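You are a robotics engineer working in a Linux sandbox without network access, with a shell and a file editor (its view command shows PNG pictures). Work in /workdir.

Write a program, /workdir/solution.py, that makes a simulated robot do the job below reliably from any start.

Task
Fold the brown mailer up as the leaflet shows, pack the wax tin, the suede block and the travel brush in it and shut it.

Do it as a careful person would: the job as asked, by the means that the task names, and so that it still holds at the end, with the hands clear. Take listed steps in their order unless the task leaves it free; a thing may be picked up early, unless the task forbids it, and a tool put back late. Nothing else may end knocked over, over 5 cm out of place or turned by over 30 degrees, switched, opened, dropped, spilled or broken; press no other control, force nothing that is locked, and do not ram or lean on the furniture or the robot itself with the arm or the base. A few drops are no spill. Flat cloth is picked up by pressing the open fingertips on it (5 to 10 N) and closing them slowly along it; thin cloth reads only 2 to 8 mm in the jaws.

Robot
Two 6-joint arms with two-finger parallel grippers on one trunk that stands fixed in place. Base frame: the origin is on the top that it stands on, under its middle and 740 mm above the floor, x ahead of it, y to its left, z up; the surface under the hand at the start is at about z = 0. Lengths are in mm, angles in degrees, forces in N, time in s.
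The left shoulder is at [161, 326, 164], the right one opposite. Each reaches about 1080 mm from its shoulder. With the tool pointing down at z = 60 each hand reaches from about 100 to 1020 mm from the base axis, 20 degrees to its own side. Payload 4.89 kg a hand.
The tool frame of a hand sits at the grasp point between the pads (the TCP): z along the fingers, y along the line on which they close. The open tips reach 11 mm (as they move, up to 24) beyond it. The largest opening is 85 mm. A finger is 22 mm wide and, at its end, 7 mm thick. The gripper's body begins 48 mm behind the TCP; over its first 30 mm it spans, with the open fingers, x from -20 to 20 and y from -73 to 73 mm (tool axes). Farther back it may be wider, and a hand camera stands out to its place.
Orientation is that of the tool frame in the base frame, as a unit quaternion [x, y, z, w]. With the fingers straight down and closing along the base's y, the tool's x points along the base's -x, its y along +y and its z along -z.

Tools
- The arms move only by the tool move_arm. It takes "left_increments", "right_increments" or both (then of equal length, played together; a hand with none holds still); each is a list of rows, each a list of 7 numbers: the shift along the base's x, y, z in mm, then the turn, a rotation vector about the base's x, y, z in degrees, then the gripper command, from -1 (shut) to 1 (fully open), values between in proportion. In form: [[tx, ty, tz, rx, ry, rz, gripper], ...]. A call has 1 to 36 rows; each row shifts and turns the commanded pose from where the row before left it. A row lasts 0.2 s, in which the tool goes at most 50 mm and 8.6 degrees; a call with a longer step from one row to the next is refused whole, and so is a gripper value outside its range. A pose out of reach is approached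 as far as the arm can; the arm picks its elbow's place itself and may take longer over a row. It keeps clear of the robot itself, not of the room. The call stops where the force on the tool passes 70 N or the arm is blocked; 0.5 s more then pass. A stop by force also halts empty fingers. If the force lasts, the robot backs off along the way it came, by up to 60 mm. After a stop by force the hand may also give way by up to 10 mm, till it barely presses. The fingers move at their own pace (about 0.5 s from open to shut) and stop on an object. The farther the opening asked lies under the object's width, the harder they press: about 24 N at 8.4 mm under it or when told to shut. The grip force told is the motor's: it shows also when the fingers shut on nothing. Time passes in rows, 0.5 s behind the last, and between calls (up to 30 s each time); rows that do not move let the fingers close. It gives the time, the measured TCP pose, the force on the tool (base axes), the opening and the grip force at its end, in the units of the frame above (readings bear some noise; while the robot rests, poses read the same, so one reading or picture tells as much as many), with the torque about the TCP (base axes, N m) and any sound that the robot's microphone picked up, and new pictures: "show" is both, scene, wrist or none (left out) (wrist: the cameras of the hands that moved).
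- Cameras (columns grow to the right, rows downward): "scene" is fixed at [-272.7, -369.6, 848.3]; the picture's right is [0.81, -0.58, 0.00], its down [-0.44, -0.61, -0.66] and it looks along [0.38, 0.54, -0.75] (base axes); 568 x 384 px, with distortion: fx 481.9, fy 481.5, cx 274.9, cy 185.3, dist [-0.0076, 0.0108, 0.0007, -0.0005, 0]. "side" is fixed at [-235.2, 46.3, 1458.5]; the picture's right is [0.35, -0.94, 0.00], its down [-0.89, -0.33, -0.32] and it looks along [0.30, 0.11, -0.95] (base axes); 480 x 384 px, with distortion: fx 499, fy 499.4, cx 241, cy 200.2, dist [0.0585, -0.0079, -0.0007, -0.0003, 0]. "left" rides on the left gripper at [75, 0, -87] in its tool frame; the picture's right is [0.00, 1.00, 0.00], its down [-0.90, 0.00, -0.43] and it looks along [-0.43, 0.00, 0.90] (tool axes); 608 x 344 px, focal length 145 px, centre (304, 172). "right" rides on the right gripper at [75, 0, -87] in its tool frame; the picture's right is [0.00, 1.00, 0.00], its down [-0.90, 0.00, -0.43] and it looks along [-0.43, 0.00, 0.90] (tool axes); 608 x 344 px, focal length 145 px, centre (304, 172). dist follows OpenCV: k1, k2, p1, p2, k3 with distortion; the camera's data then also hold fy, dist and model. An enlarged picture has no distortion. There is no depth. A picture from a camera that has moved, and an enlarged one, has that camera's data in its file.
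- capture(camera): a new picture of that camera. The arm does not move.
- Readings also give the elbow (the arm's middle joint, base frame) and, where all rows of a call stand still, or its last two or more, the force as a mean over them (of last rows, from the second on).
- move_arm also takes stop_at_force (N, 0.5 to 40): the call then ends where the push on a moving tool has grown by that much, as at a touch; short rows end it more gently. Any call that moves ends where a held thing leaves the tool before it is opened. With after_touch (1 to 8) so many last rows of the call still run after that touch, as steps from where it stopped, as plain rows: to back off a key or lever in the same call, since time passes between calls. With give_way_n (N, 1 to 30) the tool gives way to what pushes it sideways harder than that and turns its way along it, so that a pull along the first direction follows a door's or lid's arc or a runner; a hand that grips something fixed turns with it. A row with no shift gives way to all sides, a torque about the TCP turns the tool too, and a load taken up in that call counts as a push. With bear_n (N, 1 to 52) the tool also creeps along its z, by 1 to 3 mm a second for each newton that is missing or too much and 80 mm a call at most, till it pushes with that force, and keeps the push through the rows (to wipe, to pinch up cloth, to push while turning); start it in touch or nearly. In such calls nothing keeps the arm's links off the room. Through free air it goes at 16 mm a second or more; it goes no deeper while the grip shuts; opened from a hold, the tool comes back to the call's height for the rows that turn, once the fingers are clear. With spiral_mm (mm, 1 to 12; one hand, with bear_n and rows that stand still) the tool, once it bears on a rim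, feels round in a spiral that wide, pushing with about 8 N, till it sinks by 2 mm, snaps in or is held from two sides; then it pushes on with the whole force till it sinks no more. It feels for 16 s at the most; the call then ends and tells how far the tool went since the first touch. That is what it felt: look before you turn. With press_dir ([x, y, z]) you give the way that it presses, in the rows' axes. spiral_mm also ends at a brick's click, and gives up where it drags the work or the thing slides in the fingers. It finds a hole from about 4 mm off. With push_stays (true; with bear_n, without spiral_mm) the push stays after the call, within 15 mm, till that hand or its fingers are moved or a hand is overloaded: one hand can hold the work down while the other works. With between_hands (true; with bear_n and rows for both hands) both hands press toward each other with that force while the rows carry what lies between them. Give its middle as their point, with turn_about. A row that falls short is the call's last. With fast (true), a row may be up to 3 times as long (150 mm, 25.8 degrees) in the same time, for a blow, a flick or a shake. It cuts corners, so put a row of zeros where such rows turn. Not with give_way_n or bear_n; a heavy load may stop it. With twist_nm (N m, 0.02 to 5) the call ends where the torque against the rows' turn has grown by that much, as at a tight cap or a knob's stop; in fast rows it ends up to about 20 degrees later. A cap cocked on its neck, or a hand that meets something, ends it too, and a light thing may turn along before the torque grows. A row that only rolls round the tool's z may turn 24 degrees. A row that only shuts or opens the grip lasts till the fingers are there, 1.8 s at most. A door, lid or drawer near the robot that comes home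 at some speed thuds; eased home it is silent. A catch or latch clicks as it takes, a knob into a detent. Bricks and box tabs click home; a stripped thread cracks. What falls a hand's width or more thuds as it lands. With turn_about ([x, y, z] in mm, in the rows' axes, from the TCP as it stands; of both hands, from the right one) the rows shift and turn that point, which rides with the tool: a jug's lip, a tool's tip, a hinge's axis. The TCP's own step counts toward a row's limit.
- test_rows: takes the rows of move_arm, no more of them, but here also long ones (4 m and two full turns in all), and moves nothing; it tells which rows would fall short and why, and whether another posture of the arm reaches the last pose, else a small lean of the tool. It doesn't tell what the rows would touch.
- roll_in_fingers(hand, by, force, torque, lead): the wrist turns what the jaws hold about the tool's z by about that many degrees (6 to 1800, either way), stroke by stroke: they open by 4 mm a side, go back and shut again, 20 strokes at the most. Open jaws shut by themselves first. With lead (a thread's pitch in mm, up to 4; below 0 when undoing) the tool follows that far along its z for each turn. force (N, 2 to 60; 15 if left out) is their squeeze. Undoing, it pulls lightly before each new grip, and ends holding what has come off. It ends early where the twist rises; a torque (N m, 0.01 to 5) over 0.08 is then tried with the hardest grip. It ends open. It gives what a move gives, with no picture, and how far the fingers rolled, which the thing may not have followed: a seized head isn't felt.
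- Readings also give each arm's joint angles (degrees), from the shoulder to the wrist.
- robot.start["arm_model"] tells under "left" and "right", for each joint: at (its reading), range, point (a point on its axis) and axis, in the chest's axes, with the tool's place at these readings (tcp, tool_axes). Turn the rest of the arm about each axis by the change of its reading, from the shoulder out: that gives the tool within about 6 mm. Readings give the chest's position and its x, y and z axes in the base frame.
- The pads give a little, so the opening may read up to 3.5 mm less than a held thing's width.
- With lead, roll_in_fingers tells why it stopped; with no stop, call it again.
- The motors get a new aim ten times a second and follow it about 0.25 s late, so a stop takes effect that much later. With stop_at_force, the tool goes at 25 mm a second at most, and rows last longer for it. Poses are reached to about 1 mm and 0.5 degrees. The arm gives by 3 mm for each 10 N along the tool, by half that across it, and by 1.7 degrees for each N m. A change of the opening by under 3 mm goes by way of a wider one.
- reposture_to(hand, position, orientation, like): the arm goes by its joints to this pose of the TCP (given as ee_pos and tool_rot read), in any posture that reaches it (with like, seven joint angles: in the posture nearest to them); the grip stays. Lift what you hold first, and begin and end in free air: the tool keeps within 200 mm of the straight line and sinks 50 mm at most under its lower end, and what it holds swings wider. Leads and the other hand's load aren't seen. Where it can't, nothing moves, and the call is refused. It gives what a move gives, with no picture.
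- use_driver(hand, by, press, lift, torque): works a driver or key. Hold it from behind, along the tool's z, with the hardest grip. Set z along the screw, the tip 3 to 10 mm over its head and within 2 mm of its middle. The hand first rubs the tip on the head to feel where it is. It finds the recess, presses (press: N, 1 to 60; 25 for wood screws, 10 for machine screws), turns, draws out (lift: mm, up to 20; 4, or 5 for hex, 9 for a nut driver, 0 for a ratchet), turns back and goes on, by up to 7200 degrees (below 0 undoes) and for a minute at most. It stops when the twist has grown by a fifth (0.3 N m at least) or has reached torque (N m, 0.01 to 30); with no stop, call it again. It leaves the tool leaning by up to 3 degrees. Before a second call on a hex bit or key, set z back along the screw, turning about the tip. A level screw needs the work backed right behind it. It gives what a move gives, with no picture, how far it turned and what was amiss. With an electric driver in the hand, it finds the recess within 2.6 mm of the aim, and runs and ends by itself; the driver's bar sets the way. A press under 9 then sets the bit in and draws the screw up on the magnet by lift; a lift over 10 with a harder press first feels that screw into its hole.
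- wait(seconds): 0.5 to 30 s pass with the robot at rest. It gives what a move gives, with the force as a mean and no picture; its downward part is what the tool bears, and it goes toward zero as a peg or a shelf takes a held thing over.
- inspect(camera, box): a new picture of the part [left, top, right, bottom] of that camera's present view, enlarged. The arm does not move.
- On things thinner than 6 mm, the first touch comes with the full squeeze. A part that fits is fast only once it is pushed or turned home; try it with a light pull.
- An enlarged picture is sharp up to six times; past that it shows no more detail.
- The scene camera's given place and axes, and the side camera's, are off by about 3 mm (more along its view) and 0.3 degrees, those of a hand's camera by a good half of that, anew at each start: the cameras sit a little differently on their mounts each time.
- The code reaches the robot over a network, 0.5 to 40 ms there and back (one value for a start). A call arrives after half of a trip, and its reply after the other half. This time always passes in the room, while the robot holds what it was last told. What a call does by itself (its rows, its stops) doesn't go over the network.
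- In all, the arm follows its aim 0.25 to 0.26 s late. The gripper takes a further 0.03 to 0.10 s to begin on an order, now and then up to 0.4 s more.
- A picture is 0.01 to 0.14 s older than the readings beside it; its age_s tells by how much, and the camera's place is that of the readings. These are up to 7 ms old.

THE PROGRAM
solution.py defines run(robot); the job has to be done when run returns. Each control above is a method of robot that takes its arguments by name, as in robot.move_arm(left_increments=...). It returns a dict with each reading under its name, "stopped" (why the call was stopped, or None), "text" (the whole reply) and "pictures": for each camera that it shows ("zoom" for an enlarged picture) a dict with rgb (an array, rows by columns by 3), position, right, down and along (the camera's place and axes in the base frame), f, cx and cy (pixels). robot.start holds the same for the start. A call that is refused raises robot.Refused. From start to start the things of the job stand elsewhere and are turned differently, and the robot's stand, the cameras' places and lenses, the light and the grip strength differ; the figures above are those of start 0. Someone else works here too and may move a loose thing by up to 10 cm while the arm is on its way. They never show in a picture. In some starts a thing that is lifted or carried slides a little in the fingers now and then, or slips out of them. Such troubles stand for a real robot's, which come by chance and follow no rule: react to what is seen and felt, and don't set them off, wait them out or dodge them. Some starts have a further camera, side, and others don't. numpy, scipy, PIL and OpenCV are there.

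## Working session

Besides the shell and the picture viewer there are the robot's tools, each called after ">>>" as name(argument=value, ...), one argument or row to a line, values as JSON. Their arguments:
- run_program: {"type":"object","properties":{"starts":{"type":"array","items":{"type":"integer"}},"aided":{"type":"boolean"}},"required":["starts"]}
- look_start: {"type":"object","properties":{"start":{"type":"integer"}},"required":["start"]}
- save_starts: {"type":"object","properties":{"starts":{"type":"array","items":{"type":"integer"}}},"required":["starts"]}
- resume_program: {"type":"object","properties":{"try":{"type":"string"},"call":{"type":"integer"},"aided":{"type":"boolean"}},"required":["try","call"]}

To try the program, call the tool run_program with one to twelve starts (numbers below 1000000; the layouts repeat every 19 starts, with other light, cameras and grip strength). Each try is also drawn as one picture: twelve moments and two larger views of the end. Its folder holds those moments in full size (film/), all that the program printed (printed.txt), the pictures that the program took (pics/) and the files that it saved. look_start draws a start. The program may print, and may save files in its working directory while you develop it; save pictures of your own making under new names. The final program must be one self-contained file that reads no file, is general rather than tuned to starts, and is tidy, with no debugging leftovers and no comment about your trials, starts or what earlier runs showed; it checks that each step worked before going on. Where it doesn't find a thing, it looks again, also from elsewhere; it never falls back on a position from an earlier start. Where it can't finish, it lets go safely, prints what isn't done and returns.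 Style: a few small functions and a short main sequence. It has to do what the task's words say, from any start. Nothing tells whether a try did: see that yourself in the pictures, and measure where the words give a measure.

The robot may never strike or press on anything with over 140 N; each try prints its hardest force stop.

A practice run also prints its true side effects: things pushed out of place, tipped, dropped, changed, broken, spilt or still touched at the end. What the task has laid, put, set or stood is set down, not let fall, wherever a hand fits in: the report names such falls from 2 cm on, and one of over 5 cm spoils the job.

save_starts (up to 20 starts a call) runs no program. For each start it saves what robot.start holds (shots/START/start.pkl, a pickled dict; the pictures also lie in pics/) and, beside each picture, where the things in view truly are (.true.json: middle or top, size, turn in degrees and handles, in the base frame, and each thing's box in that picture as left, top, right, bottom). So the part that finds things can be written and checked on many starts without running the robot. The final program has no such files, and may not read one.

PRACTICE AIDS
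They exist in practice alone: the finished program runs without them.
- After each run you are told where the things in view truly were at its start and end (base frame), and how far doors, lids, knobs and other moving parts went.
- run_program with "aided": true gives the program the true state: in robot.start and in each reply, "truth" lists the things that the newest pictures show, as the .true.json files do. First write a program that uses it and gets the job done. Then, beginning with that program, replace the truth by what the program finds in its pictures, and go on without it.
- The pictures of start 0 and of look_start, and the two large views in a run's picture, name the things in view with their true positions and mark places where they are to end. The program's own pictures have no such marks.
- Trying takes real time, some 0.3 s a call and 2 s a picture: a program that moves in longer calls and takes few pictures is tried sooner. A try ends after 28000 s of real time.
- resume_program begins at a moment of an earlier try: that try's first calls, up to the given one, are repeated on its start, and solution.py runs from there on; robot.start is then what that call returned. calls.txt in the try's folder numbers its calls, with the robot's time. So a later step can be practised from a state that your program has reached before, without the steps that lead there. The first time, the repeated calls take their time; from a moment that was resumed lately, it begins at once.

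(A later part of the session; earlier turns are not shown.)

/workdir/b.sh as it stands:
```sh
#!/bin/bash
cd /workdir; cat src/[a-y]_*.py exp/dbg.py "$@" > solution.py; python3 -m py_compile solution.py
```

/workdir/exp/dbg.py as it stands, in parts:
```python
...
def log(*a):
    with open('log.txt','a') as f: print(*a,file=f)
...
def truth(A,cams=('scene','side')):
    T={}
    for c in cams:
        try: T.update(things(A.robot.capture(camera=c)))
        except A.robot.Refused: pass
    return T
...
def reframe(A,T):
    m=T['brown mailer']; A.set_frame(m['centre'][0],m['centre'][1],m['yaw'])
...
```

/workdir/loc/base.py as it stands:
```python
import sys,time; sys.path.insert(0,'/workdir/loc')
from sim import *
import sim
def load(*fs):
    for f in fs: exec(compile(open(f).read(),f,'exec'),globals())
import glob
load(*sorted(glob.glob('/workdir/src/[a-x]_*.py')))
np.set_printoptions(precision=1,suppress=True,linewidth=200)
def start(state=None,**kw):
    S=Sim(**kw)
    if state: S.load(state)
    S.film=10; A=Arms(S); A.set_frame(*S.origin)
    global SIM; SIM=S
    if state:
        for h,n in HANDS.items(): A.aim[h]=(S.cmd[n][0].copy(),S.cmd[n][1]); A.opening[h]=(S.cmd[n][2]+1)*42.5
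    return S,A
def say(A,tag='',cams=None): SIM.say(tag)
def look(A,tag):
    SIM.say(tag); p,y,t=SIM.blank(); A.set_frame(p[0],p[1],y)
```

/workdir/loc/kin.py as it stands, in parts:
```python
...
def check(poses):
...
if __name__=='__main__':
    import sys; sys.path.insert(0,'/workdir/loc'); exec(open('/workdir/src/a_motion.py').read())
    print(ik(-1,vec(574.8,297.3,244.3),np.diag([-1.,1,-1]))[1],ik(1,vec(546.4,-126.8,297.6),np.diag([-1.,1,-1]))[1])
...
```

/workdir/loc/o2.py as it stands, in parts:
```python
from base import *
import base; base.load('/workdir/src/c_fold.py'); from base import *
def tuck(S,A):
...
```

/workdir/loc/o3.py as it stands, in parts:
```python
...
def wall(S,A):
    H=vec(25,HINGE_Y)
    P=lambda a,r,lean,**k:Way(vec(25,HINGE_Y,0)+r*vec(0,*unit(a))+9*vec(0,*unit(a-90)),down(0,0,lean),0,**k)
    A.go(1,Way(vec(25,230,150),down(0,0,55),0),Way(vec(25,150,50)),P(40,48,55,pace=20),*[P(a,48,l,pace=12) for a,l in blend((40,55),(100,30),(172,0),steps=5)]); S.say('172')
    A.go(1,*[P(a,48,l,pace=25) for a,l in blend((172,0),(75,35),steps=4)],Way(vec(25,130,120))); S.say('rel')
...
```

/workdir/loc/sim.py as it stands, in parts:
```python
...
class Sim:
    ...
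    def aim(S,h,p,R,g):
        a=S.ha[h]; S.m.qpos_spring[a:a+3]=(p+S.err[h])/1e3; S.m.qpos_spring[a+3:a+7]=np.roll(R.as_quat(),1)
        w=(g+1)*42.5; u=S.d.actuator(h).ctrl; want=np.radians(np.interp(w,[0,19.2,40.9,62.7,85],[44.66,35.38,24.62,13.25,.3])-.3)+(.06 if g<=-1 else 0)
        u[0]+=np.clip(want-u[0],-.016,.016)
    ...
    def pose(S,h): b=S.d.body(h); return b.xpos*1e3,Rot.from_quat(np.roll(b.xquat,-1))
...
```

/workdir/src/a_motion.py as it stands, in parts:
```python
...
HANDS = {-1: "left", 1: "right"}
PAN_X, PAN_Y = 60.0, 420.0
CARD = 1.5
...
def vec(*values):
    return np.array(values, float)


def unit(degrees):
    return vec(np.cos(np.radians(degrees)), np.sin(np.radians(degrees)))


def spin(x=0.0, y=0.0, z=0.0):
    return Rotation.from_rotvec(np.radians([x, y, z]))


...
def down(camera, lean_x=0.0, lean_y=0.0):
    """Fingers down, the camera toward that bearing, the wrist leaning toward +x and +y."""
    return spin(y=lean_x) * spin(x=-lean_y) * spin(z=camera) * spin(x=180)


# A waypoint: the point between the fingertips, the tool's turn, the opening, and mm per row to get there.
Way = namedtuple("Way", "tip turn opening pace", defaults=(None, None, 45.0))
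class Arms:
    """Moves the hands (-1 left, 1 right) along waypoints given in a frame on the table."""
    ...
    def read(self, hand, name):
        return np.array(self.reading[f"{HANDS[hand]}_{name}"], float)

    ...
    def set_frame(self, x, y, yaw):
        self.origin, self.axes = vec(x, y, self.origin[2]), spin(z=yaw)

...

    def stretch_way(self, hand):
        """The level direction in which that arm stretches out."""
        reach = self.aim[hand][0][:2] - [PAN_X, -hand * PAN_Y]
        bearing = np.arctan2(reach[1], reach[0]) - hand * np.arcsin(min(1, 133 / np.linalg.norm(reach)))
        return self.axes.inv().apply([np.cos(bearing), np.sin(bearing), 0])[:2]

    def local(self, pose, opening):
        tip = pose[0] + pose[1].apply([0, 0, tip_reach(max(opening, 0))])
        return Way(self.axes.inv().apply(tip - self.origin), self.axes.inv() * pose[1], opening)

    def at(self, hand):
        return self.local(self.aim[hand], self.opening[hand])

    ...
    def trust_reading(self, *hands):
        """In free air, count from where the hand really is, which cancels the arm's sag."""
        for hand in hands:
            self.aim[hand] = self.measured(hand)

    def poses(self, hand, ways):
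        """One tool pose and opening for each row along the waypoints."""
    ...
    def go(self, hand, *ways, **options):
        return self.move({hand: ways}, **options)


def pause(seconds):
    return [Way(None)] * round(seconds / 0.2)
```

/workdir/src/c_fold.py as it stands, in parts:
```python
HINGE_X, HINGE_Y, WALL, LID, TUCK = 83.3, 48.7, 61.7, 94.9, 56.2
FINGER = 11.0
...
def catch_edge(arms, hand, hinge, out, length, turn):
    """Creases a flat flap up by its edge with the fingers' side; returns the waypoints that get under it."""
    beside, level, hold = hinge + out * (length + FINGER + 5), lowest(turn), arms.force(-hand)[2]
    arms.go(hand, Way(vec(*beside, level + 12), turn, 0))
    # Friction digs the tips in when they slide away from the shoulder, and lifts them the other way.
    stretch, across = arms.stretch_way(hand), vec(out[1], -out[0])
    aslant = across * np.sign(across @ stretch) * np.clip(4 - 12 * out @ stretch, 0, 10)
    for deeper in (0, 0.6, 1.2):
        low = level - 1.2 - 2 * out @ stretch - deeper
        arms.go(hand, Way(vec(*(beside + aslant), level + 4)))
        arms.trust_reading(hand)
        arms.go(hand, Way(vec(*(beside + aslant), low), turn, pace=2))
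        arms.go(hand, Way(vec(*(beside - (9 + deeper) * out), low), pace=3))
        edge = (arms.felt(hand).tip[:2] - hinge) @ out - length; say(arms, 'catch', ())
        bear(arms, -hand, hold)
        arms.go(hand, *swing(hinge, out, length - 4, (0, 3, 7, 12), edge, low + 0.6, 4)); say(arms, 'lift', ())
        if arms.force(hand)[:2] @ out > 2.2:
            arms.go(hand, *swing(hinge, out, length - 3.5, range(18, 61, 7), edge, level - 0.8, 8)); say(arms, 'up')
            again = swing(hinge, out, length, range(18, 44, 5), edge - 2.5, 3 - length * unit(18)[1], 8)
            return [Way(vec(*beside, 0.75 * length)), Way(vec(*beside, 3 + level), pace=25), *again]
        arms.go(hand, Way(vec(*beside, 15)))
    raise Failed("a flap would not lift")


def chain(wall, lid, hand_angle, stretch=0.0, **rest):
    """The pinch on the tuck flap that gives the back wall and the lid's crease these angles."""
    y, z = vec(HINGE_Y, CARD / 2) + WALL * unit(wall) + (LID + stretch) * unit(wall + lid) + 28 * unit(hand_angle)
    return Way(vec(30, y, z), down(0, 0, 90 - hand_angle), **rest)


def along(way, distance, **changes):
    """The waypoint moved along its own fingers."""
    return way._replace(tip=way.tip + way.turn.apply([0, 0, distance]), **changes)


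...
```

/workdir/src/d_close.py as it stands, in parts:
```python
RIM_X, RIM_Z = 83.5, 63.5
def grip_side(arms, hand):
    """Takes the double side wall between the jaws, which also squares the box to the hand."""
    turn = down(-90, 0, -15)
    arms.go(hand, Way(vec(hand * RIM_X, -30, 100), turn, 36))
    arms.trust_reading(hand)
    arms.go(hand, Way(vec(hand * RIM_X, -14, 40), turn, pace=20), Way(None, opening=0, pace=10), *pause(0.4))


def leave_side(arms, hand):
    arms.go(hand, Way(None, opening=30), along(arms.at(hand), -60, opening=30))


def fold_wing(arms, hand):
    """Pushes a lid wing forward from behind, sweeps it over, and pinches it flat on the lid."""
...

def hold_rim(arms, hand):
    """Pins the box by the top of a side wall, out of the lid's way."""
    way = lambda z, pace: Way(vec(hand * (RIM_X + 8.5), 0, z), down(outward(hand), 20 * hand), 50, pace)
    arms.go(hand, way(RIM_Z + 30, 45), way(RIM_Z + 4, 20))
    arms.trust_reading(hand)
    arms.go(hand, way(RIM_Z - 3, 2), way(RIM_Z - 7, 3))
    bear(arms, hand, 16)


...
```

View /workdir/v.png

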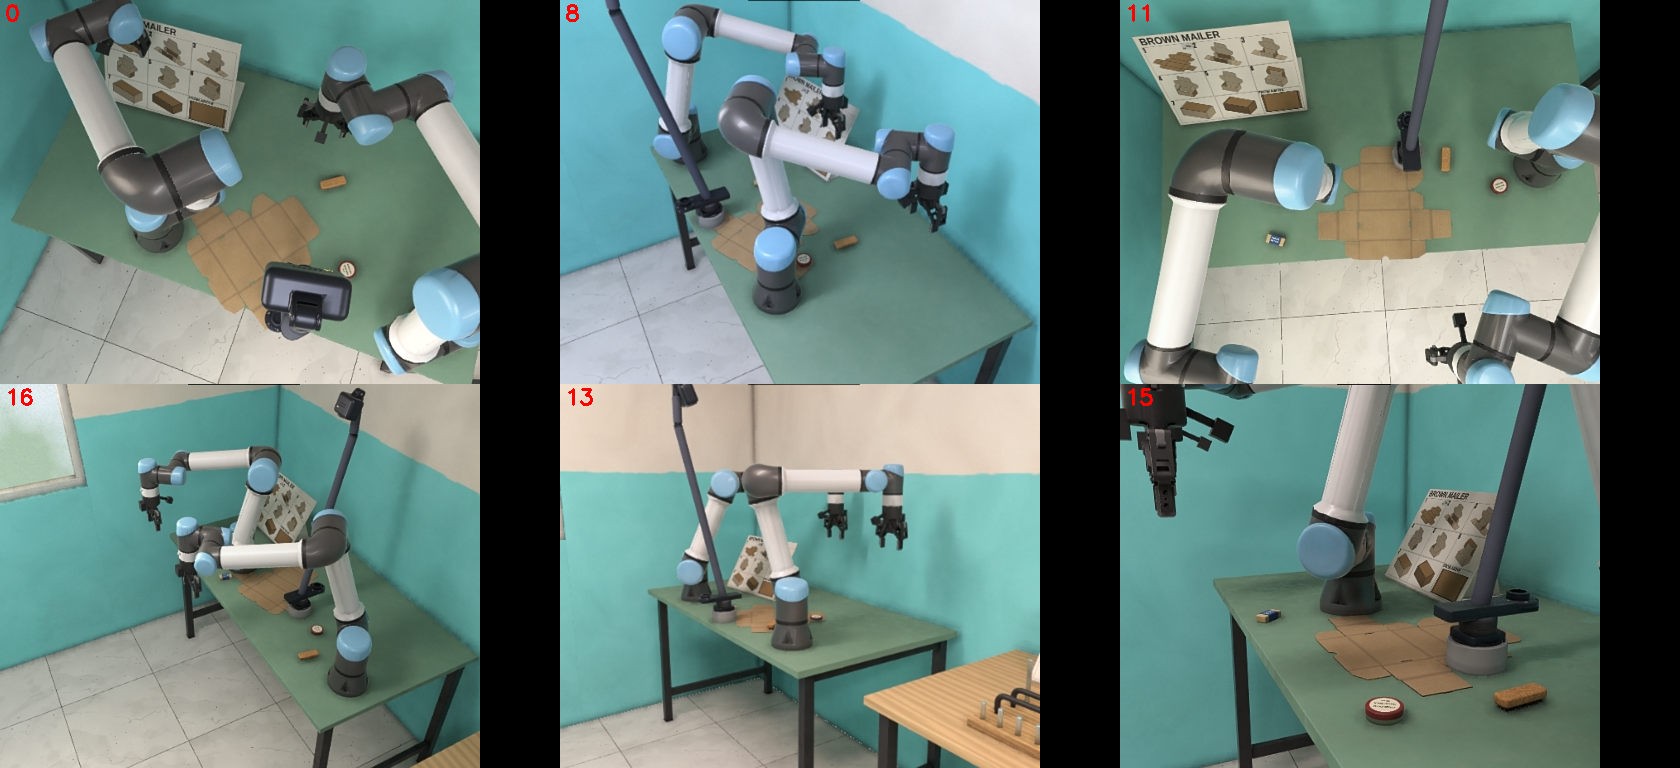

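```bash
cd /workdir; python3 - <<'E'
s=open('src/a_motion.py').read()
s=s.replace('''    def stretch_way(self, hand):
        """The level direction in which that arm stretches out."""
        reach = self.aim[hand][0][:2] - [PAN_X, -hand * PAN_Y]
        bearing = np.arctan2(reach[1], reach[0]) - hand * np.arcsin(min(1, 133 / np.linalg.norm(reach)))
        return self.axes.inv().apply([np.cos(bearing), np.sin(bearing), 0])[:2]
''','''    def stretch_way(self, hand):
        """The level direction in which that arm stretches out."""
        return self.axes.inv().apply([*unit(stretch(hand, self.aim[hand][0])), 0])[:2]

    def to_base(self, way):
        return way._replace(tip=self.origin + self.axes.apply(way.tip), turn=self.axes * way.turn)

    def from_base(self, way):
        return way._replace(tip=self.axes.inv().apply(way.tip - self.origin), turn=self.axes.inv() * way.turn)
''')
s=s.replace('''        return Way(self.axes.inv().apply(tip - self.origin), self.axes.inv() * pose[1], opening)''','''        return self.from_base(Way(tip, pose[1], opening))''')
s=s.replace('''# A waypoint''','''def bearing(v):
    return np.degrees(np.arctan2(v[1], v[0]))


def pan_axis(hand):
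    return vec(PAN_X, -hand * PAN_Y)


def stretch(hand, wrist):
    """The bearing in which that arm stretches to have its wrist there. The hand's camera cannot swing through it."""
    reach = wrist[:2] - pan_axis(hand)
    return bearing(reach) - hand * np.degrees(np.arcsin(min(1, 133.3 / np.linalg.norm(reach))))


# A waypoint''')
s+='''

def route(arms, hand, goal, height):
    """Waypoints to the goal by way of that height, round the arm's own base and the way that the wrist can turn."""
    def polar(way):
        tip, turn = arms.to_base(way)[:2]
        fingers, reach = turn.apply([0, 0, 1]), tip[:2] - pan_axis(hand)
        lean = vec(fingers[1], -fingers[0], 0) * np.degrees(np.arccos(min(1, -fingers[2]))) / (np.hypot(*fingers[:2]) + 1e-9)
        twist = bearing((spin(*-lean) * turn).apply([1, 0, 0])) - stretch(hand, tip - 266 * fingers)
        return vec(np.linalg.norm(reach), (hand * bearing(reach) + 120) % 360 - 120, twist % 360, *lean)

    here, ways = arms.at(hand), []
    start, end = polar(here), polar(goal)
    steps = int(np.abs((end - start) / [45, 2600 / max(start[0], end[0]), 7.5, 7.5, 7.5, 7.5]).max()) + 1
    for radius, angle, twist, *lean in np.linspace(start, end, steps + 1)[1:]:
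        tip = vec(*pan_axis(hand) + radius * unit(hand * angle), height)
        turn = spin(*lean) * down(twist + stretch(hand, tip + spin(*lean).apply([0, 0, 266])))
        ways.append(arms.from_base(Way(tip, turn, goal.opening)))
    return [Way(vec(*here.tip[:2], max(height, here.tip[2]))), *ways, goal]
'''
open('src/a_motion.py','w').write(s)
s=open('src/c_fold.py').read()
s=s.replace("stretch, across = arms.stretch_way(hand)","away, across = arms.stretch_way(hand)").replace("across @ stretch","across @ away").replace("out @ stretch","out @ away").replace("stretch=0.0","slack=0.0").replace("(LID + stretch)","(LID + slack)")
open('src/c_fold.py','w').write(s)
E
cat > src/d_pack.py <<'E'


# Size, and the place, turn and lean of the hand for each item in the box; the jaws close along the box.
Item = namedtuple("Item", "size place across lean")
ITEMS = {"wax tin": Item((52, 52, 17), (19, -14), False, 0), "suede block": Item((58, 27, 16), (16, 29), False, -10),
         "travel brush": Item((80, 28, 22), (-33, 1.5), True, 0)}


def pick(arms, hand, grasp, width):
    """Takes a thing off the table; returns whether it is in the jaws."""
    arms.go(hand, *route(arms, hand, along(grasp, -45), 200))
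    arms.trust_reading(hand)
    arms.go(hand, grasp._replace(pace=15), Way(None, opening=width - 10, pace=8), *pause(0.6), along(grasp, -60, opening=width - 10, pace=20))
    return abs(arms.read(hand, "opening") - width + 1.5) < 5


def set_down(arms, hand, way, width):
    """Lowers a held thing until it touches, and lets go."""
    arms.go(hand, *route(arms, hand, way._replace(tip=way.tip + [0, 0, 80], opening=width - 10), 200))
    arms.trust_reading(hand)
    arms.go(hand, Way(way.tip + [0, 0, 24], way.turn, pace=20))
    arms.go(hand, Way(way.tip - [0, 0, 3], pace=4), stop_at_force=4)
    arms.go(hand, Way(None, opening=width + 7), *pause(0.4), Way(way.tip + [0, 0, 130], pace=25))
E
git init -q . 2>/dev/null; mv src/d_close.py src/e_close.py
python3 - <<'E'
s=open('/workdir/src/e_close.py').read()
i=s.index('def hold_rim')
s=s[:i]+'''def chain_point(rise, tuck, distance):
    """Side view of a point past the tuck's crease, with the lid open by rise."""
    return vec(HINGE_Y + 4, WALL + 1) + LID * unit(180 - rise) + distance * unit(180 - rise + tuck)


def swing_lid(arms, hand):
    """Pushes the lid shut from behind, far enough for it to stay leaning over the box, then backs the box."""
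    def way(rise, lean, behind=12, pace=16):
        y, z = vec(HINGE_Y + 6, WALL + 1) + 84 * unit(180 - rise) + behind * unit(90 - rise)
        return Way(vec(10 * hand, y, z), down(-90, 8 * hand, lean), 0, pace)

    arms.go(hand, Way(vec(135 * hand, 40, 150), down(-90), 0), Way(vec(125 * hand, 150, 135), down(-90, 0, 20)), way(138, 25, pace=45)); say(arms, 'behind')
    arms.go(hand, way(120, 25), way(100, 20), way(80, 15), way(60, 8, 10), way(45, 3, 8), way(30, 0, 6), *pause(2)); say(arms, 'lid')
    arms.go(hand, way(50, 5, 10), way(70, 10, 16), Way(vec(20 * hand, 80, 160), pace=30)); say(arms, 'free')


def back_up(arms, hand):
    """Stands both fingers behind the back wall."""
    turn = down(-90, 0, 25)
    arms.go(hand, Way(vec(0, 100, 110), turn, 70), Way(vec(0, 75, 45)))
    arms.trust_reading(hand)
    arms.go(hand, Way(vec(0, HINGE_Y + 12, 45), turn, pace=5))


def tuck_in(arms, hand):
    """Drags the tuck flap back by its face and down behind the front wall, through the thumb notch."""
    def way(y, z, lean=-15, pace=10):
        turn = down(-90, 0, lean)
        return Way(vec(0, y, z) + turn.apply([FINGER, 0, 0]), turn, 0, pace)

    face = lambda rise, tuck, **rest: way(*chain_point(rise, tuck, 42), **rest)
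    arms.go(hand, *route(arms, hand, face(75, 52, pace=45), 210)); say(arms, 'over')
    arms.trust_reading(hand)
    for rise, tuck in ((60, 55), (45, 60), (35, 70), (35, 85), (38, 100), (42, 116), (36, 116), (30, 114)):
        arms.go(hand, face(rise, tuck)); say(arms, f'face {rise} {tuck}')
    arms.go(hand, way(-44, 62, pace=4), way(-62, 66, pace=6)); say(arms, 'off')
    arms.go(hand, way(-70, 135, pace=25), way(-15, 135, 0, 25)); say(arms, 'up')
    arms.go(hand, way(-18, 90, 0, 10), way(-25, RIM_Z + 3, 0, 6)); say(arms, 'down')
    arms.go(hand, way(-25, RIM_Z - 3, 0, 2), *pause(8)); say(arms, 'shut')
    arms.go(hand, way(-25, RIM_Z + 12, 0, 3), way(-25, 150, 0, 30)); say(arms, 'free')
'''
open('/workdir/src/e_close.py','w').write(s)
E
rm -rf .git
cat > exp/h1.py <<'E'
def grasp_of(A,name,t,hand):
    it=ITEMS[name]; c=vec(*t['centre'][:2],3)
    cams=np.arange(0,360,30.) if name=='wax tin' else t['yaw']+np.array([0,180])+(0 if it.across else 90)
    cam=min(cams,key=lambda a:abs((a-stretch(hand,c))%360-180))
    w=it.size[it.across]
    return A.from_base(Way(c,spin(z=cam+90)*down(-90,0,it.lean),min(85,w+35))),w
def run(robot):
    A=Arms(robot); A.set_frame(252,-12,-90); A.opening={-1:20,1:0}
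    try:
        for name,hand in(('wax tin',-1),('suede block',1),('travel brush',-1)):
            T=say(A,'pre',('scene','side','left','right')); reframe(A,T)
            A.go(-hand,*route(A,-hand,A.from_base(Way(vec(380,hand*380,300),down(180),0)),300))
            T.update(truth(A)); g,w=grasp_of(A,name,T[name],hand); log(name,T[name]['centre'],T[name]['yaw'],T[name].get('size'))
            log(pick(A,hand,g,w)); say(A,'picked',())
            it=ITEMS[name]; set_down(A,hand,Way(vec(*it.place,4.5),down(-90,0,it.lean)),w); T=say(A,'set',('scene','side',HANDS[hand]))
            log(A.axes.inv().apply(np.array(T[name]['centre'])-A.origin),T[name]['yaw'])
        A.go(1,*route(A,1,Way(vec(150,0,160),down(-90),0),200))
        look(A,'s'); grip_side(A,-1); say(A,'grip'); fold_wing(A,1); leave_side(A,-1)
        A.go(1,Way(vec(130,-30,130),down(-90))); look(A,'s'); grip_side(A,1); fold_wing(A,-1); leave_side(A,1)
    except Failed as e: log('FAILED',e)
    say(A,'end',('scene','side','left','right'))
E
python3 - <<'E'
import sys; sys.path.insert(0,'/workdir/loc'); import os; os.chdir('/workdir/loc')
from base import *
for hand,p in((-1,(137,-219)),(1,(181,374)),(-1,(28,-180))):
    for cam in(0,90,180,270):
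        R=down(cam).as_matrix(); print(hand,p,cam,{k:round(v) for k,v in kin.check({hand:(vec(*p,27),R),-hand:(vec(380,hand*380,324),down(180).as_matrix())}).items() if v<50})
E
```

```text
-1 (137, -219) 0 {'arms': -42}
-1 (137, -219) 90 {'arms': -42}
-1 (137, -219) 180 {'arms': -42}
-1 (137, -219) 270 {'Lw3': 14, 'arms': -43}
1 (181, 374) 0 {'Rmast': 9, 'arms': -2}
1 (181, 374) 90 {'Rw3': 13, 'Rmast': 9, 'arms': -2}
1 (181, 374) 180 {'Rmast': 9, 'arms': -40}
1 (181, 374) 270 {'Rmast': 9, 'arms': -2}
-1 (28, -180) 0 {'Lmast': 16, 'arms': -4}
-1 (28, -180) 90 {'Lmast': 16, 'arms': -4}
-1 (28, -180) 180 {'Lmast': 16, 'arms': -4}
-1 (28, -180) 270 {'Lw3': 5, 'Lmast': 16, 'arms': -4}
```

```bash
cd /workdir/loc; cat > it1.py <<'E'
from base import *
import json
L=json.load(open('layouts.json')); L=L if isinstance(L,list) else [L[str(i)] for i in range(19)]
def sc(hand,p,R):
    R=R.as_matrix(); c=kin.check({hand:(vec(*p,3)-22*R[:,2],R),-hand:(vec(430,hand*640,354),down(180).as_matrix())}); n='LR'[hand>0]
    c={k:v-(45 if k[1:]=='self' else 0) for k,v in c.items() if (k[0]==n or k=='arms') and k[1:] not in('leaf',)}
    if n+'elbow' in c: c[n+'elbow']*=3
    k=min(c,key=c.get); return c[k],k
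for i,l in enumerate(L):
    o=f'{i:2d}'
    for n in('tin','block','brush'):
        p=l[n]; own=1 if p[1]<0 else -1; D=np.linalg.norm(np.array(p[:2])-pan_axis(own)); o+=f' | {n} D{D:.0f}'
        cams=np.arange(0,360,30) if n=='tin' else p[2]+np.array([0,90,180,270] if n=='block' else [0,180])
        for hand,leans in((own,(0,)),(own,(-20,20)),(own,(-35,35)),(-own,(0,))):
            b=max((*sc(hand,p[:2],spin(z=c+90)*down(-90,0,le)),le) for c in cams for le in leans); o+=f' {b[0]:4.0f}{b[1][1:3]}'
    print(o)
E
python3 it1.py
```

```text
 0 | tin D282   21se   71el   96ma   60ma | block D270   12se   64el   92el   17rm | brush D503   86w3   97w3  106w3  151el
 1 | tin D136 -120se   -8se   22w3  -21rm | block D155  -66se   -6se   29w3   37rm | brush D269   11se   32se   41se   16rm
 2 | tin D158  -60se    8se   28se   25rm | block D218  -28se   15se   54se  -33rm | brush D287   26se   49el   66el   35rm
 3 | tin D170  -46se   16se   42se    6rm | block D239  -13se   50el   26se   43ma | brush D323   45el   65el   83el   81rm
 4 | tin D345   54el   99el  131el   89rm | block D285   24se   70el  100el   29rm | brush D237  -15se   17se   32ma   26rm
 5 | tin D311   40el   84el  102el   55ma | block D240  -13se   42se   80el    1rm | brush D454  103el  121w3  121rm  133el
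 6 | tin D389   74el  120el  155el  123ma | block D147  -83se   -4se    9se    2rm | brush D163  -51se    9se   28se   28rm
 7 | tin D227  -22se   44se   77el    3rm | block D143  -94se   -7se   22w3  -21rm | brush D259    3se   19se   29se   -2ma
 8 | tin D156  -64se    6se   31w3  -72rm | block D371   66el  104el  132el  128rm | brush D309   39el   82el  113el   49w3
 9 | tin D270   11se   66el   97el   42rm | block D131  -99re  -12se    9w3  -97rm | brush D169  -46se   12se   35se  -76rm
10 | tin D265    7se   63el   93el   56ma | block D129  -99re  -28se   19se  -81rm | brush D242  -11se   31se   65se   16ma
11 | tin D147  -84se   -0se   29w3  -57rm | block D189  -43se   13w3   39se  -29rm | brush D298   34el   43el   54el  -34ma
12 | tin D207  -35se   33el   44se   36rm | block D223  -25se   24se   55se  -26rm | brush D303   36el   80el  111el   70rm
13 | tin D316   42el   87el  119el   58rm | block D274   14se   67el   55el   47ma | brush D213  -31se    1se   37se   11rm
14 | tin D150  -76se    2se   27w3  -49rm | block D179  -46se   22w3   37se  -78rm | brush D155  -66se    5se    7w3  -59rm
15 | tin D352   57el  103el  136el  111rm | block D205  -36se   29se   57el  -19rm | brush D270   12se   30se   44el   -7ma
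16 | tin D284   23se   50el   51el  -28ma | block D132  -99re  -25se    6se  -79rm | brush D182  -45se    3w3    0w3  -22rm
17 | tin D141  -98se   -4se   27w3  -94rm | block D229  -21se   39el   61ma   28ma | brush D280   20se   46el   64el   38rm
18 | tin D191  -43se   25se   55el  -64rm | block D169  -46se   -3se   39el  -45rm | brush D371   66el   73el   82el  113rm/workdir/loc/kin.py:12: RuntimeWarning: invalid value encountered in arccos
  el=np.arccos((L*L-425**2-392**2)/(2*425*392)); up=np.arctan2(v,u)+np.arccos((425**2+L*L-392**2)/(2*425*L))
```

```bash
cd /workdir; cat > src/b_room.py <<'E'


def balls(*rods):
    """Rows of x, y, z and radius that fill these rods, each given by its ends and radius."""
    return np.vstack([np.linspace([*a, r], [*b, r], 2 + int(np.linalg.norm(np.subtract(a, b)) / 30)) for a, b, r in rods])


def gap(these, those):
    return (np.linalg.norm(these[:, None, :3] - those[None, :, :3], axis=2) - these[:, 3:] - those[:, 3]).min()


MAST = balls(((0, 0, 0), (0, 0, 30), 48), ((-60, 0, 75), (35, 0, 75), 25), ((10, 0, 80), (-110, 0, 850), 20))


def arm_shape(hand, way):
    """Balls for the arm's base and upper arm, its forearm and its hand, and the degrees that its joints have left."""
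    mirror = vec(1, hand, 1, 1)
    tip, (camera, jaws, fingers) = way.tip * mirror[:3], way.turn.apply(np.eye(3)) * mirror[:3]
    wrist, shoulder = tip - 266 * fingers, vec(*pan_axis(1), 163)
    ahead, side = vec(*unit(stretch(1, wrist)), 0), vec(*unit(stretch(1, wrist) + 90), 0)
    outer = np.cross(fingers, side) / np.linalg.norm(np.cross(fingers, side))
    knee = wrist - 100 * outer - 127 * side
    span = vec((knee - shoulder) @ ahead, knee[2] - 163)
    length = np.clip(np.linalg.norm(span), 40, 816)
    lift = unit(bearing(span) + np.degrees(np.arccos((425 ** 2 + length ** 2 - 392 ** 2) / (850 * length))))
    elbow = shoulder + 425 * (lift[0] * ahead + [0, 0, lift[1]])
    near = balls((shoulder - [0, 0, 143], shoulder, 62), (shoulder + 58 * side, shoulder + 158 * side, 60), (shoulder + 138 * side, elbow + 138 * side, 50))
    middle = balls((elbow + 20 * side, elbow + 150 * side, 57), (elbow + 7 * side, knee, 38))
    far = balls((knee - 20 * side, knee + 110 * side, 41), (wrist - 110 * outer, wrist - 10 * outer, 41), (wrist - 22 * fingers, tip - 114 * fingers, 41),
                (tip - 134 * fingers + 40 * camera, tip - 123 * fingers + 81 * camera, 24), (tip - 90 * fingers - 55 * jaws, tip - 90 * fingers + 55 * jaws, 20))
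    twist = abs(bearing([-camera @ outer, camera @ np.cross(fingers, outer)]))
    return near * mirror, middle * mirror, far * mirror, min(175 - twist, (length - 118) / 2, (810 - length) / 2)


def room(hand, way, obstacles):
    """About how many millimetres the arm has to spare at a waypoint in the base frame."""
    near, middle, far, joints = arm_shape(hand, way)
    return min(2 * joints, gap(near, far) - 45, gap(np.vstack([near, middle, far]), MAST), gap(far, obstacles), (far[:, 2] - far[:, 3]).min() + 10)
E
cat > src/d_pack.py <<'E'


# Size, and each item's place in the box, whether it lies across it, and the hand's lean; the jaws close along the box.
Item = namedtuple("Item", "size place across lean")
ITEMS = {"wax tin": Item((52, 52, 17), (19, -14), False, 0), "suede block": Item((58, 27, 16), (16, 29), False, -10),
         "travel brush": Item((80, 28, 22), (-33, 1.5), True, 0)}
Grasp = namedtuple("Grasp", "room hand way width lean")


def grasps(item, hand, pose, leans, obstacles, ways=None):
    """Grasps of an item that lies at x, y, yaw in the base frame, the roomiest first."""
    found = []
    for across in ways or {item.across, True}:
        width = item.size[across]
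        for twist in range(0, 360, 30) if item.size[0] == item.size[1] else (90 * across, 90 * across + 180):
            for lean in leans:
                turn = spin(z=pose[2] + twist) * down(-90, 0, lean)
                way = Way(vec(*pose[:2], 2.5 + FINGER * abs(unit(lean)[1])), turn, min(85, width + 35))
                found.append(Grasp(min(room(hand, way, obstacles), 45) - abs(lean) / 2, hand, way, width, lean))
    return sorted(found, key=lambda grasp: -grasp.room)


def pick(arms, grasp):
    """Takes a thing off the table; returns whether it is in the jaws."""
    hand, way, shut = grasp.hand, arms.from_base(grasp.way), grasp.width - 10
    arms.go(hand, *route(arms, hand, way._replace(tip=way.tip + [0, 0, 45]), 170))
    arms.trust_reading(hand)
    arms.go(hand, way._replace(pace=15), Way(None, opening=shut, pace=8), *pause(0.6), Way(way.tip + [0, 0, 50], pace=20))
    return abs(arms.read(hand, "opening") - grasp.width + 1.5) < 5


def set_down(arms, hand, way, width):
    """Lowers a held thing until it touches, and lets go."""
    arms.go(hand, *route(arms, hand, way._replace(tip=way.tip + [0, 0, 80], opening=width - 10), 170))
    arms.trust_reading(hand)
    arms.go(hand, Way(way.tip + [0, 0, 20], way.turn, pace=20))
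    arms.go(hand, Way(way.tip - [0, 0, 4], pace=4), stop_at_force=4)
    arms.go(hand, Way(None, opening=width + 7), *pause(0.4), Way(way.tip + [0, 0, 130], pace=25))


def stand_by(arms, hand):
    arms.go(hand, *route(arms, hand, arms.from_base(Way(vec(340, -hand * 250, 280), down(180), 0)), 280))
E
cat > exp/h1.py <<'E'
def pose_of(A,name,hand):
    t=truth(A,('scene','side','left','right'))[name]; return vec(*t['centre'][:2],t['yaw'])
def run(robot):
    A=Arms(robot); A.set_frame(252,-12,-90); A.opening={-1:20,1:0}
    OB=balls(((200,-70,30),(300,-70,30),45),((200,50,30),(300,50,30),45),((370,-110,150),(370,90,150),45))
    try:
        for name,it in ITEMS.items():
            p=pose_of(A,name,0); hand=1 if p[1]<0 else -1; stand_by(A,-hand)
            g=grasps(it,hand,p,[it.lean],OB,[it.across])[0]; log(name,p,g.room)
            if g.room<10:
                g=grasps(it,hand,p,[0,-20,20,-32,32,-42,42],OB)[0]; log('stage',g.room,g.lean,g.width,pick(A,g)); say(A,'picked',())
                s=grasps(ITEMS['wax tin'],hand,(260,-hand*200,0),[g.lean],OB)[0]; log(s.room)
                set_down(A,hand,A.from_base(s.way),g.width); say(A,'set',())
                p=pose_of(A,name,0); g=grasps(it,hand,p,[it.lean],OB,[it.across])[0]; log(name,p,g.room)
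            log(pick(A,g)); say(A,'picked',())
            set_down(A,hand,Way(vec(*it.place,g.way.tip[2]+CARD),down(-90,0,it.lean)),g.width); T=say(A,'set',('scene','side',HANDS[hand]))
            log(A.axes.inv().apply(np.array(T[name]['centre'])-A.origin),T[name]['yaw'])
        A.go(1,*route(A,1,Way(vec(150,0,160),down(-90),0),200)); A.go(-1,*route(A,-1,Way(vec(-110,-20,160),down(-90),0),200))
        look(A,'s'); grip_side(A,-1); say(A,'grip'); fold_wing(A,1); leave_side(A,-1)
        A.go(1,Way(vec(130,-30,130),down(-90))); look(A,'s'); grip_side(A,1); fold_wing(A,-1); leave_side(A,1)
    except Failed as e: log('FAILED',e)
    say(A,'end',('scene','side','left','right'))
E
cat > loc/r1.py <<'E'
from base import *
OB=balls(((200,-70,30),(300,-70,30),45),((200,50,30),(300,50,30),45),((370,-110,150),(370,90,150),45))
S,A=start('s3.pk'); 
for name,p in(('wax tin',(137,-219,0)),('suede block',(181,374,127)),('travel brush',(28,-180,-127))):
    it=ITEMS[name]; hand=1 if p[1]<0 else -1
    g=grasps(it,hand,p,[0,-20,20,-32,32,-42,42],OB)[0]; s=grasps(ITEMS['wax tin'],hand,(260,-hand*200,0),[g.lean],OB)[0]
    print(name,g.room,g.lean,g.width,s.room)
    for goal in (g.way,s.way):
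        ws=route(A,hand,A.from_base(goal),170); rs=[]
        for pl,tool,o in A.poses(hand,ws): rs.append(room(hand,Way(pl+tool.apply([0,0,24]),tool),OB))
        print(np.round(rs).astype(int)); A.aim[hand]=(pl,tool)
E
cd loc; python3 r1.py
```

```text
wax tin 35.0 20 52 24.775038127379432
[ 12  11  32  65  72  88 108 102  76  64  53  44  39]
[45 55 66 81 83 79 81 79 77 76 75 74 74 74 75 76 78 80 83 86 90 85 77 70 63 58 31 17 22 43]
suede block 12.067671088599411 -42 27 12.067671088599418
[ 86 112 109  98  90  83  78  73  72  71  73  76  81  87  95  95  90  86  82  78  73  69  64  59  54  49  44  38  33  27  13  11  19  29]
[19 10 14 29 20 23 27 31 35 40 45 50 55 60 65 70 73 76 78 81 83 85 88 91 96 97 96 95 94 93 93 93 92 92 92 93 89 80 73 67 62 53 37 37 31 37 23]
travel brush 29.0 32 28 20.7436879724264
[ 21  18  37  68  75  87 107 111 109 109 108 108  93  81  76  75  73  68  58  54]
[ 58  69  73  75  77  84  97  98  98  99 101 102  93  73  58  51  25  14  21  45]
```

```bash
cd /workdir; ./b.sh exp/h1.py
```

```text
(no output)
```

>>> resume_program(
  try="runs/026_start10",
  call=189,
  aided=true,
)

```text
start 10: the program ran to its end; ended at 423 s after 130 calls; force stops 1, the hardest at 70 N; side effects: none; picture: runs/028_start10/film.png
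truly, at the start (base frame, mm): brown mailer middle [200.0, 42.0, 1.0], turned -90.0 degrees; wax tin middle [120.0, -162.0, 9.0], turned -101.0 degrees; brown mailer inside top [204.0, 42.0, 2.0], turned -90.0 degrees; suede block middle [181.0, 374.0, 8.0], turned 127.0 degrees; travel brush middle [28.0, -180.0, 11.0], turned -127.0 degrees; mailer leaflet middle [475.0, 472.0, 133.0], turned -90.0 degrees; brown mailer right lid wing middle [358.0, -58.0, 1.0], turned to 0.0 degrees (shut 90.0, open 0.0); brown mailer tuck flap middle [433.0, 42.0, 1.0], turned to -0.0 degrees (shut 90.0, open 0.0); brown mailer left lid wing middle [358.0, 143.0, 1.0], turned to 0.0 degrees (shut 90.0, open 0.0); brown mailer lid middle [358.0, 42.0, 1.0], turned to -0.0 degrees (shut 90.0, open 0.0); brown mailer right back ear middle [277.0, -62.0, 1.0], turned to 0.0 degrees (shut 90.0, open 0.0); brown mailer left back ear middle [278.0, 147.0, 1.0], turned to 0.0 degrees (shut 90.0, open 0.0); brown mailer back wall middle [279.0, 42.0, 1.0], turned to -0.0 degrees (shut 90.0, open 0.0)
truly, at the end (base frame, mm): brown mailer middle [206.0, -36.0, 1.0], turned -113.0 degrees; wax tin middle [172.0, -77.0, 11.0], turned 1.0 degrees; brown mailer inside top [210.0, -37.0, 2.0], turned -113.0 degrees; suede block middle [214.0, -96.0, 10.0], turned 66.0 degrees; travel brush middle [199.0, -40.0, 25.0], turned -82.0 degrees; brown mailer right front ear middle [148.0, -101.0, 31.0], turned to 90.1 degrees (shut 90.0, open 0.0); brown mailer right inner wall middle [158.0, -149.0, 51.0], turned to 69.7 degrees (shut 90.0, open 0.0); brown mailer right back ear middle [204.0, -125.0, 33.0], turned to 90.3 degrees (shut 90.0, open 0.0); brown mailer left lid wing middle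 [332.0, 20.0, 95.0], turned to 1.1 degrees (shut 90.0, open 0.0); brown mailer front wall middle [161.0, -16.0, 32.0], turned to 88.6 degrees (shut 90.0, open 0.0); brown mailer right outer wall middle [161.0, -141.0, 13.0], turned to 23.1 degrees (shut 90.0, open 0.0); brown mailer right lid wing middle [253.0, -165.0, 95.0], turned to 1.2 degrees (shut 90.0, open 0.0); brown mailer back wall middle [256.0, -57.0, 32.0], turned to 80.6 degrees (shut 90.0, open 0.0); brown mailer lid middle [293.0, -72.0, 94.0], turned to -38.4 degrees (shut 90.0, open 0.0); brown mailer left back ear middle [268.0, 26.0, 33.0], turned to 95.9 degrees (shut 90.0, open 0.0); brown mailer tuck flap middle [327.0, -87.0, 154.0], turned to 42.6 degrees (shut 90.0, open 0.0)
truly, parts that move: brown mailer right lid wing turns from 90 (shut) to 0 (open) degrees: 0 at the start, 0 to 1.5 on the way, 1.2 at the end; brown mailer tuck flap turns from 90 (shut) to 0 (open) degrees: -0 at the start, -0 to 43.5 on the way, 42.6 at the end; brown mailer left lid wing turns from 90 (shut) to 0 (open) degrees: 0 at the start, 0 to 6.4 on the way, 1.1 at the end; brown mailer lid turns from 90 (shut) to 0 (open) degrees: -0 at the start, -49.4 to -0 on the way, -38.4 at the end; brown mailer right back ear turns from 90 (shut) to 0 (open) degrees: 0 at the start, 0 to 94.4 on the way, 90.3 at the end; brown mailer left back ear turns from 90 (shut) to 0 (open) degrees: 0 at the start, 0 to 172 on the way, 95.9 at the end; brown mailer back wall turns from 90 (shut) to 0 (open) degrees: -0 at the start, -0 to 92.3 on the way, 80.6 at the end; brown mailer left front ear turns from 90 (shut) to 0 (open) degrees: 95.6 at the start, 56.3 to 95.6 on the way, 66.6 at the end
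```

```bash
cd /workdir; cat $(ls -d runs/*|tail -1)/log.txt | sed -E 's/ (o|t|i)[RL]=(8[5-9]|9[0-5])//g'
```

```text
wax tin [ 137. -219.  -98.] -28.717175243610185
stage 33.109565192894195 20 52 True
picked t=252.4  o52.4 ~stops so far: 1, the hardest at 70 N
24.775038127379432
set t=263.6  o59.7 ~stops so far: 1, the hardest at 70 N
wax tin [ 259. -200.  149.] 34.4759798337908
True
picked t=272.3  o51.8 ~stops so far: 1, the hardest at 70 N
set t=283.4 [249 -16 1 -89 0] lid=-38 front=89 iR=67 back=81 tuck=43 oR=43 tR=36 o59.2 ~stops so far: 1, the hardest at 70 N
[ 17. -14.  11.] 29.0
suede block [181. 374. 127.] -82.70649083756584
stage 12.067671088599411 -42 27 True
picked t=294.3  o26.8 ~stops so far: 1, the hardest at 70 N
12.067671088599418
set t=309.5  o33.5 ~stops so far: 1, the hardest at 70 N
suede block [ 260.  201. -150.] 0.6005793763716412
True
picked t=322.1  o58.7 ~stops so far: 1, the hardest at 70 N
set t=333.5 [250 -15 1 -89 0] lid=-39 tuck=43 back=81 iR=67 front=88 tR=36 oR=43 o65.3 ~stops so far: 1, the hardest at 70 N
[16. 28. 16.] 90.0
travel brush [  28. -180. -127.] -9.75632882300431
stage 29.0 32 28 True
picked t=343.6  o28.0 ~stops so far: 1, the hardest at 70 N
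20.7436879724264
set t=353.3  o35.1 ~stops so far: 1, the hardest at 70 N
travel brush [ 261. -203.  150.] 33.770817591384656
True
picked t=366.7  o27.9 ~stops so far: 1, the hardest at 70 N
set t=378.1 [250 -15 1 -89 0] lid=-39 tuck=43 back=81 front=88 iR=67 o35.4 ~stops so far: 1, the hardest at 70 N
[-32.   3.  13.] 0.0
s t=382.9 [250 -15 1 -89 0] iR=67 tR=36 oR=43 lid=-39 ~stops so far: 1, the hardest at 70 N
grip t=385.6 [250 -16 1 -89 0] front=88 back=81 iR=67 lid=-39 o2.0 ~stops so far: 1, the hardest at 70 N
behind t=389.4 [250 -16 1 -89 0] front=88 back=81 tuck=43 o2.0 ~stops so far: 1, the hardest at 70 N
push t=391.2 [227 -26 1 -104 0] feL=75 lid=-32 tuck=43 front=89 back=92 o2.0 o50.1 ~stops so far: 1, the hardest at 70 N
sweep t=392.4 [222 -28 1 -107 0] feL=72 lid=-28 tuck=43 front=89 back=92 o2.0 o70.3 ~stops so far: 1, the hardest at 70 N
sweep t=393.6 [221 -28 1 -107 0] feL=72 lid=-25 tuck=43 front=89 back=92 o2.0 o60.8 ~stops so far: 1, the hardest at 70 N
pinch t=396.4 [220 -28 1 -108 0] feL=71 lid=-28 tuck=43 front=89 back=92 o2.0 o1.2 ~stops so far: 1, the hardest at 70 N
free t=399.0 [209 -30 1 -115 0] feL=65 tuck=43 front=88 back=82 lid=-36 o2.0 o50.1 ~stops so far: 1, the hardest at 70 N
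s t=403.4 [209 -30 1 -115 0] feL=76 iR=67 lid=-36 tuck=43 front=88 o30.1 o50.1 ~stops so far: 1, the hardest at 70 N
behind t=411.1 [218 -16 38 -112 26] oR=26 front=88 back=81 |r F[-0.3 -1.1  9.9] e[-1.6  1.2  2.9] o8.2 ~stops so far: 1, the hardest at 70 N
push t=412.9 [218 -16 38 -112 26] oR=26 front=88 feL=66 o50.2 |r F[-1.6 -0.4 11.5] e[-1.7  1.2  2.9] o8.2 ~stops so far: 1, the hardest at 70 N
sweep t=414.2 [218 -16 38 -113 26] oR=26 front=88 back=81 lid=-38 feL=66 o70.5 |r F[-0.6 -1.6 10.3] e[-1.8  1.2  3. ] o8.2 ~stops so far: 1, the hardest at 70 N
sweep t=415.5 [225 -27 39 -120 27] beL=104 iR=96 oR=27 back=92 front=88 lid=-49 feL=66 |l F[-10.8   3.5   8.5] e[-2.6  2.8  4.3] o59.9 |r F[ 7.7 -4.6 13.2] e[1.1 0.1 3. ] o7.9 ~stops so far: 1, the hardest at 70 N
pinch t=418.3 [222 -21 38 -116 25] beL=172 wL=6 oR=25 front=89 feL=66 back=81 |l F[-3.1  2.1  0.3] e[-0.3  1.6  3.2] o4.9 |r F[ 1.  -0.9 12.8] e[-1.6  0.5  3.8] o7.8 ~stops so far: 1, the hardest at 70 N
free t=420.9 [231 -34 26 -127 17] oR=24 front=92 back=83 feL=67 o49.8 |r F[-4.8  2.7 12. ] e[-3.9  1.7  4.7] o5.6 ~stops so far: 1, the hardest at 70 N
end t=423.1 [206 -36 1 -113 0] iR=70 front=89 oR=23 back=81 lid=-38 beL=96 tuck=43 o49.8 o30.1 ~stops so far: 1, the hardest at 70 N
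```

```bash
cd /workdir; tail -4 runs/026_start10/log.txt | cut -c1-330; cat runs/026_start10/printed.txt | head; sed -n 1,3p runs/028_start10/calls.txt; grep -n -i "stop" runs/02[68]_start10/calls.txt | head
```

```text
roll t=233.7 [253 -12 1 -90 0] iL=126 oL=90 tL=53 iR=93 oR=90 tR=86 front=88 |l F[-4.9 -3.   5.5] e[1.7 0.4 2.7] o6.5 |r20
down t=236.1  |l27 o6.8 |r21 ~heard: click
free t=238.0 [253 -12 1 -90 0] iR=93 oR=90 tL=86 tR=86 front=88 back=82 iL=93 oL=90 o19.6 |r20
end t=241.6 [252 -12 1 -90 0] tR=86 tL=86 oR=90 iR=93 oL=90 iL=93 o19.6
1 1.4 s move_arm
2 6.8 s move_arm
3 7.7 s move_arm
```

View /workdir/runs/028_start10/film.png

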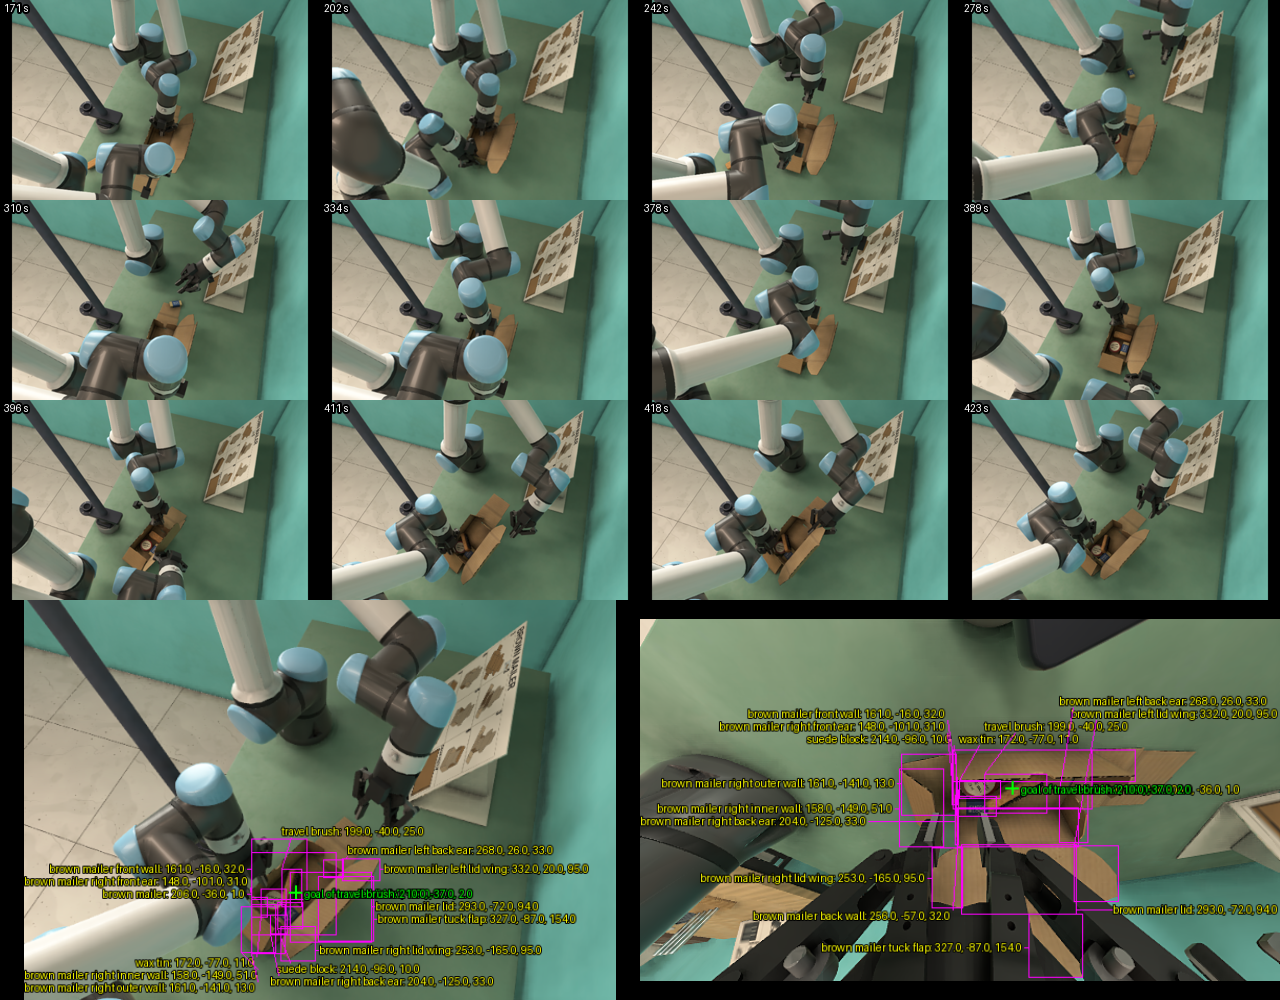

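```bash
cd /workdir; paste runs/026_start10/calls.txt runs/028_start10/calls.txt | awk '{d=$6-$2; if ((d-p)^2>0.05) print; p=d}' | head; ls -d runs/* | tail -14 | tr '\n' ' '; for r in 022 023 024 025 026; do head -1 runs/${r}*/log.txt | cut -c1-150; done; sed -n 1,40p exp/f3.py
```

```text
147 198.5 s move_arm	147 198.7 s move_arm
	190 242.0 s capture
	194 244.5 s move_arm
	195 249.7 s move_arm
	196 252.4 s move_arm
	197 258.0 s move_arm
	198 259.4 s move_arm
	199 261.3 s move_arm
	200 263.6 s move_arm
	205 269.8 s move_arm
runs/015_start10 runs/016_start10 runs/017_start10 runs/018_start10 runs/019_start10 runs/020_start10 runs/021_start10 runs/022_start10 runs/023_start10 runs/024_start10 runs/025_start10 runs/026_start10 runs/027_start10 runs/028_start10     1 [-80.6   0.3  29.8]  []
    0 [-73.5 -23.1  31. ] [0.8 0.8 0.2] 0.2 []
hold t=151.8 [247 -12 1 -89 0] feL=96 front=77 back=69 lid=-41 |l26 |r26
    0 [82.7 27.  23.6] [-2.6 -1.4  0.4] 10.2
pre t=173.3 [247 -11 1 -89 0] front=89 back=82 lid=-37 tuck=44 feL=96
def run(robot):
    try: main(Arms(robot),robot)
    except Failed as e: log('FAILED',e)
def main(A,robot):
    reframe(A,things(robot.start))
    come_in(A)
    A.move({-1:[Way(vec(-100,100,380),down(180)),Way(vec(15,135,60),down(180,-10,-25))],1:[Way(vec(150,200,380),down(0)),Way(vec(30,279,60),down(90))]})
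    grab_tuck(A)
    A.set_frame(240,-10,-90); A.move({1:[chain(0,0,58,pace=20)],-1:[Way(vec(-62,-30,50),down(-90,-15,-15))]}); A.set_frame(240,-10,-90)
    fold_back_wall(A); fold_front_wall(A)
    A.go(-1,Way(vec(-45,15,85)))
    hold_floor(A,-1); fold_ear(A,1,-1); fold_ear(A,1,1)
    hold_floor(A,1); A.go(-1,Way(vec(-60,0,85))); fold_ear(A,-1,1); fold_ear(A,-1,-1)
    roll_side(A,-1); roll_side(A,1)
    A.move({h:[Way(vec(60*h,0,85)),Way(vec(130*h,0,160),down(-90))] for h in HANDS}); say(A,'end',('scene','side','left','right'))
```

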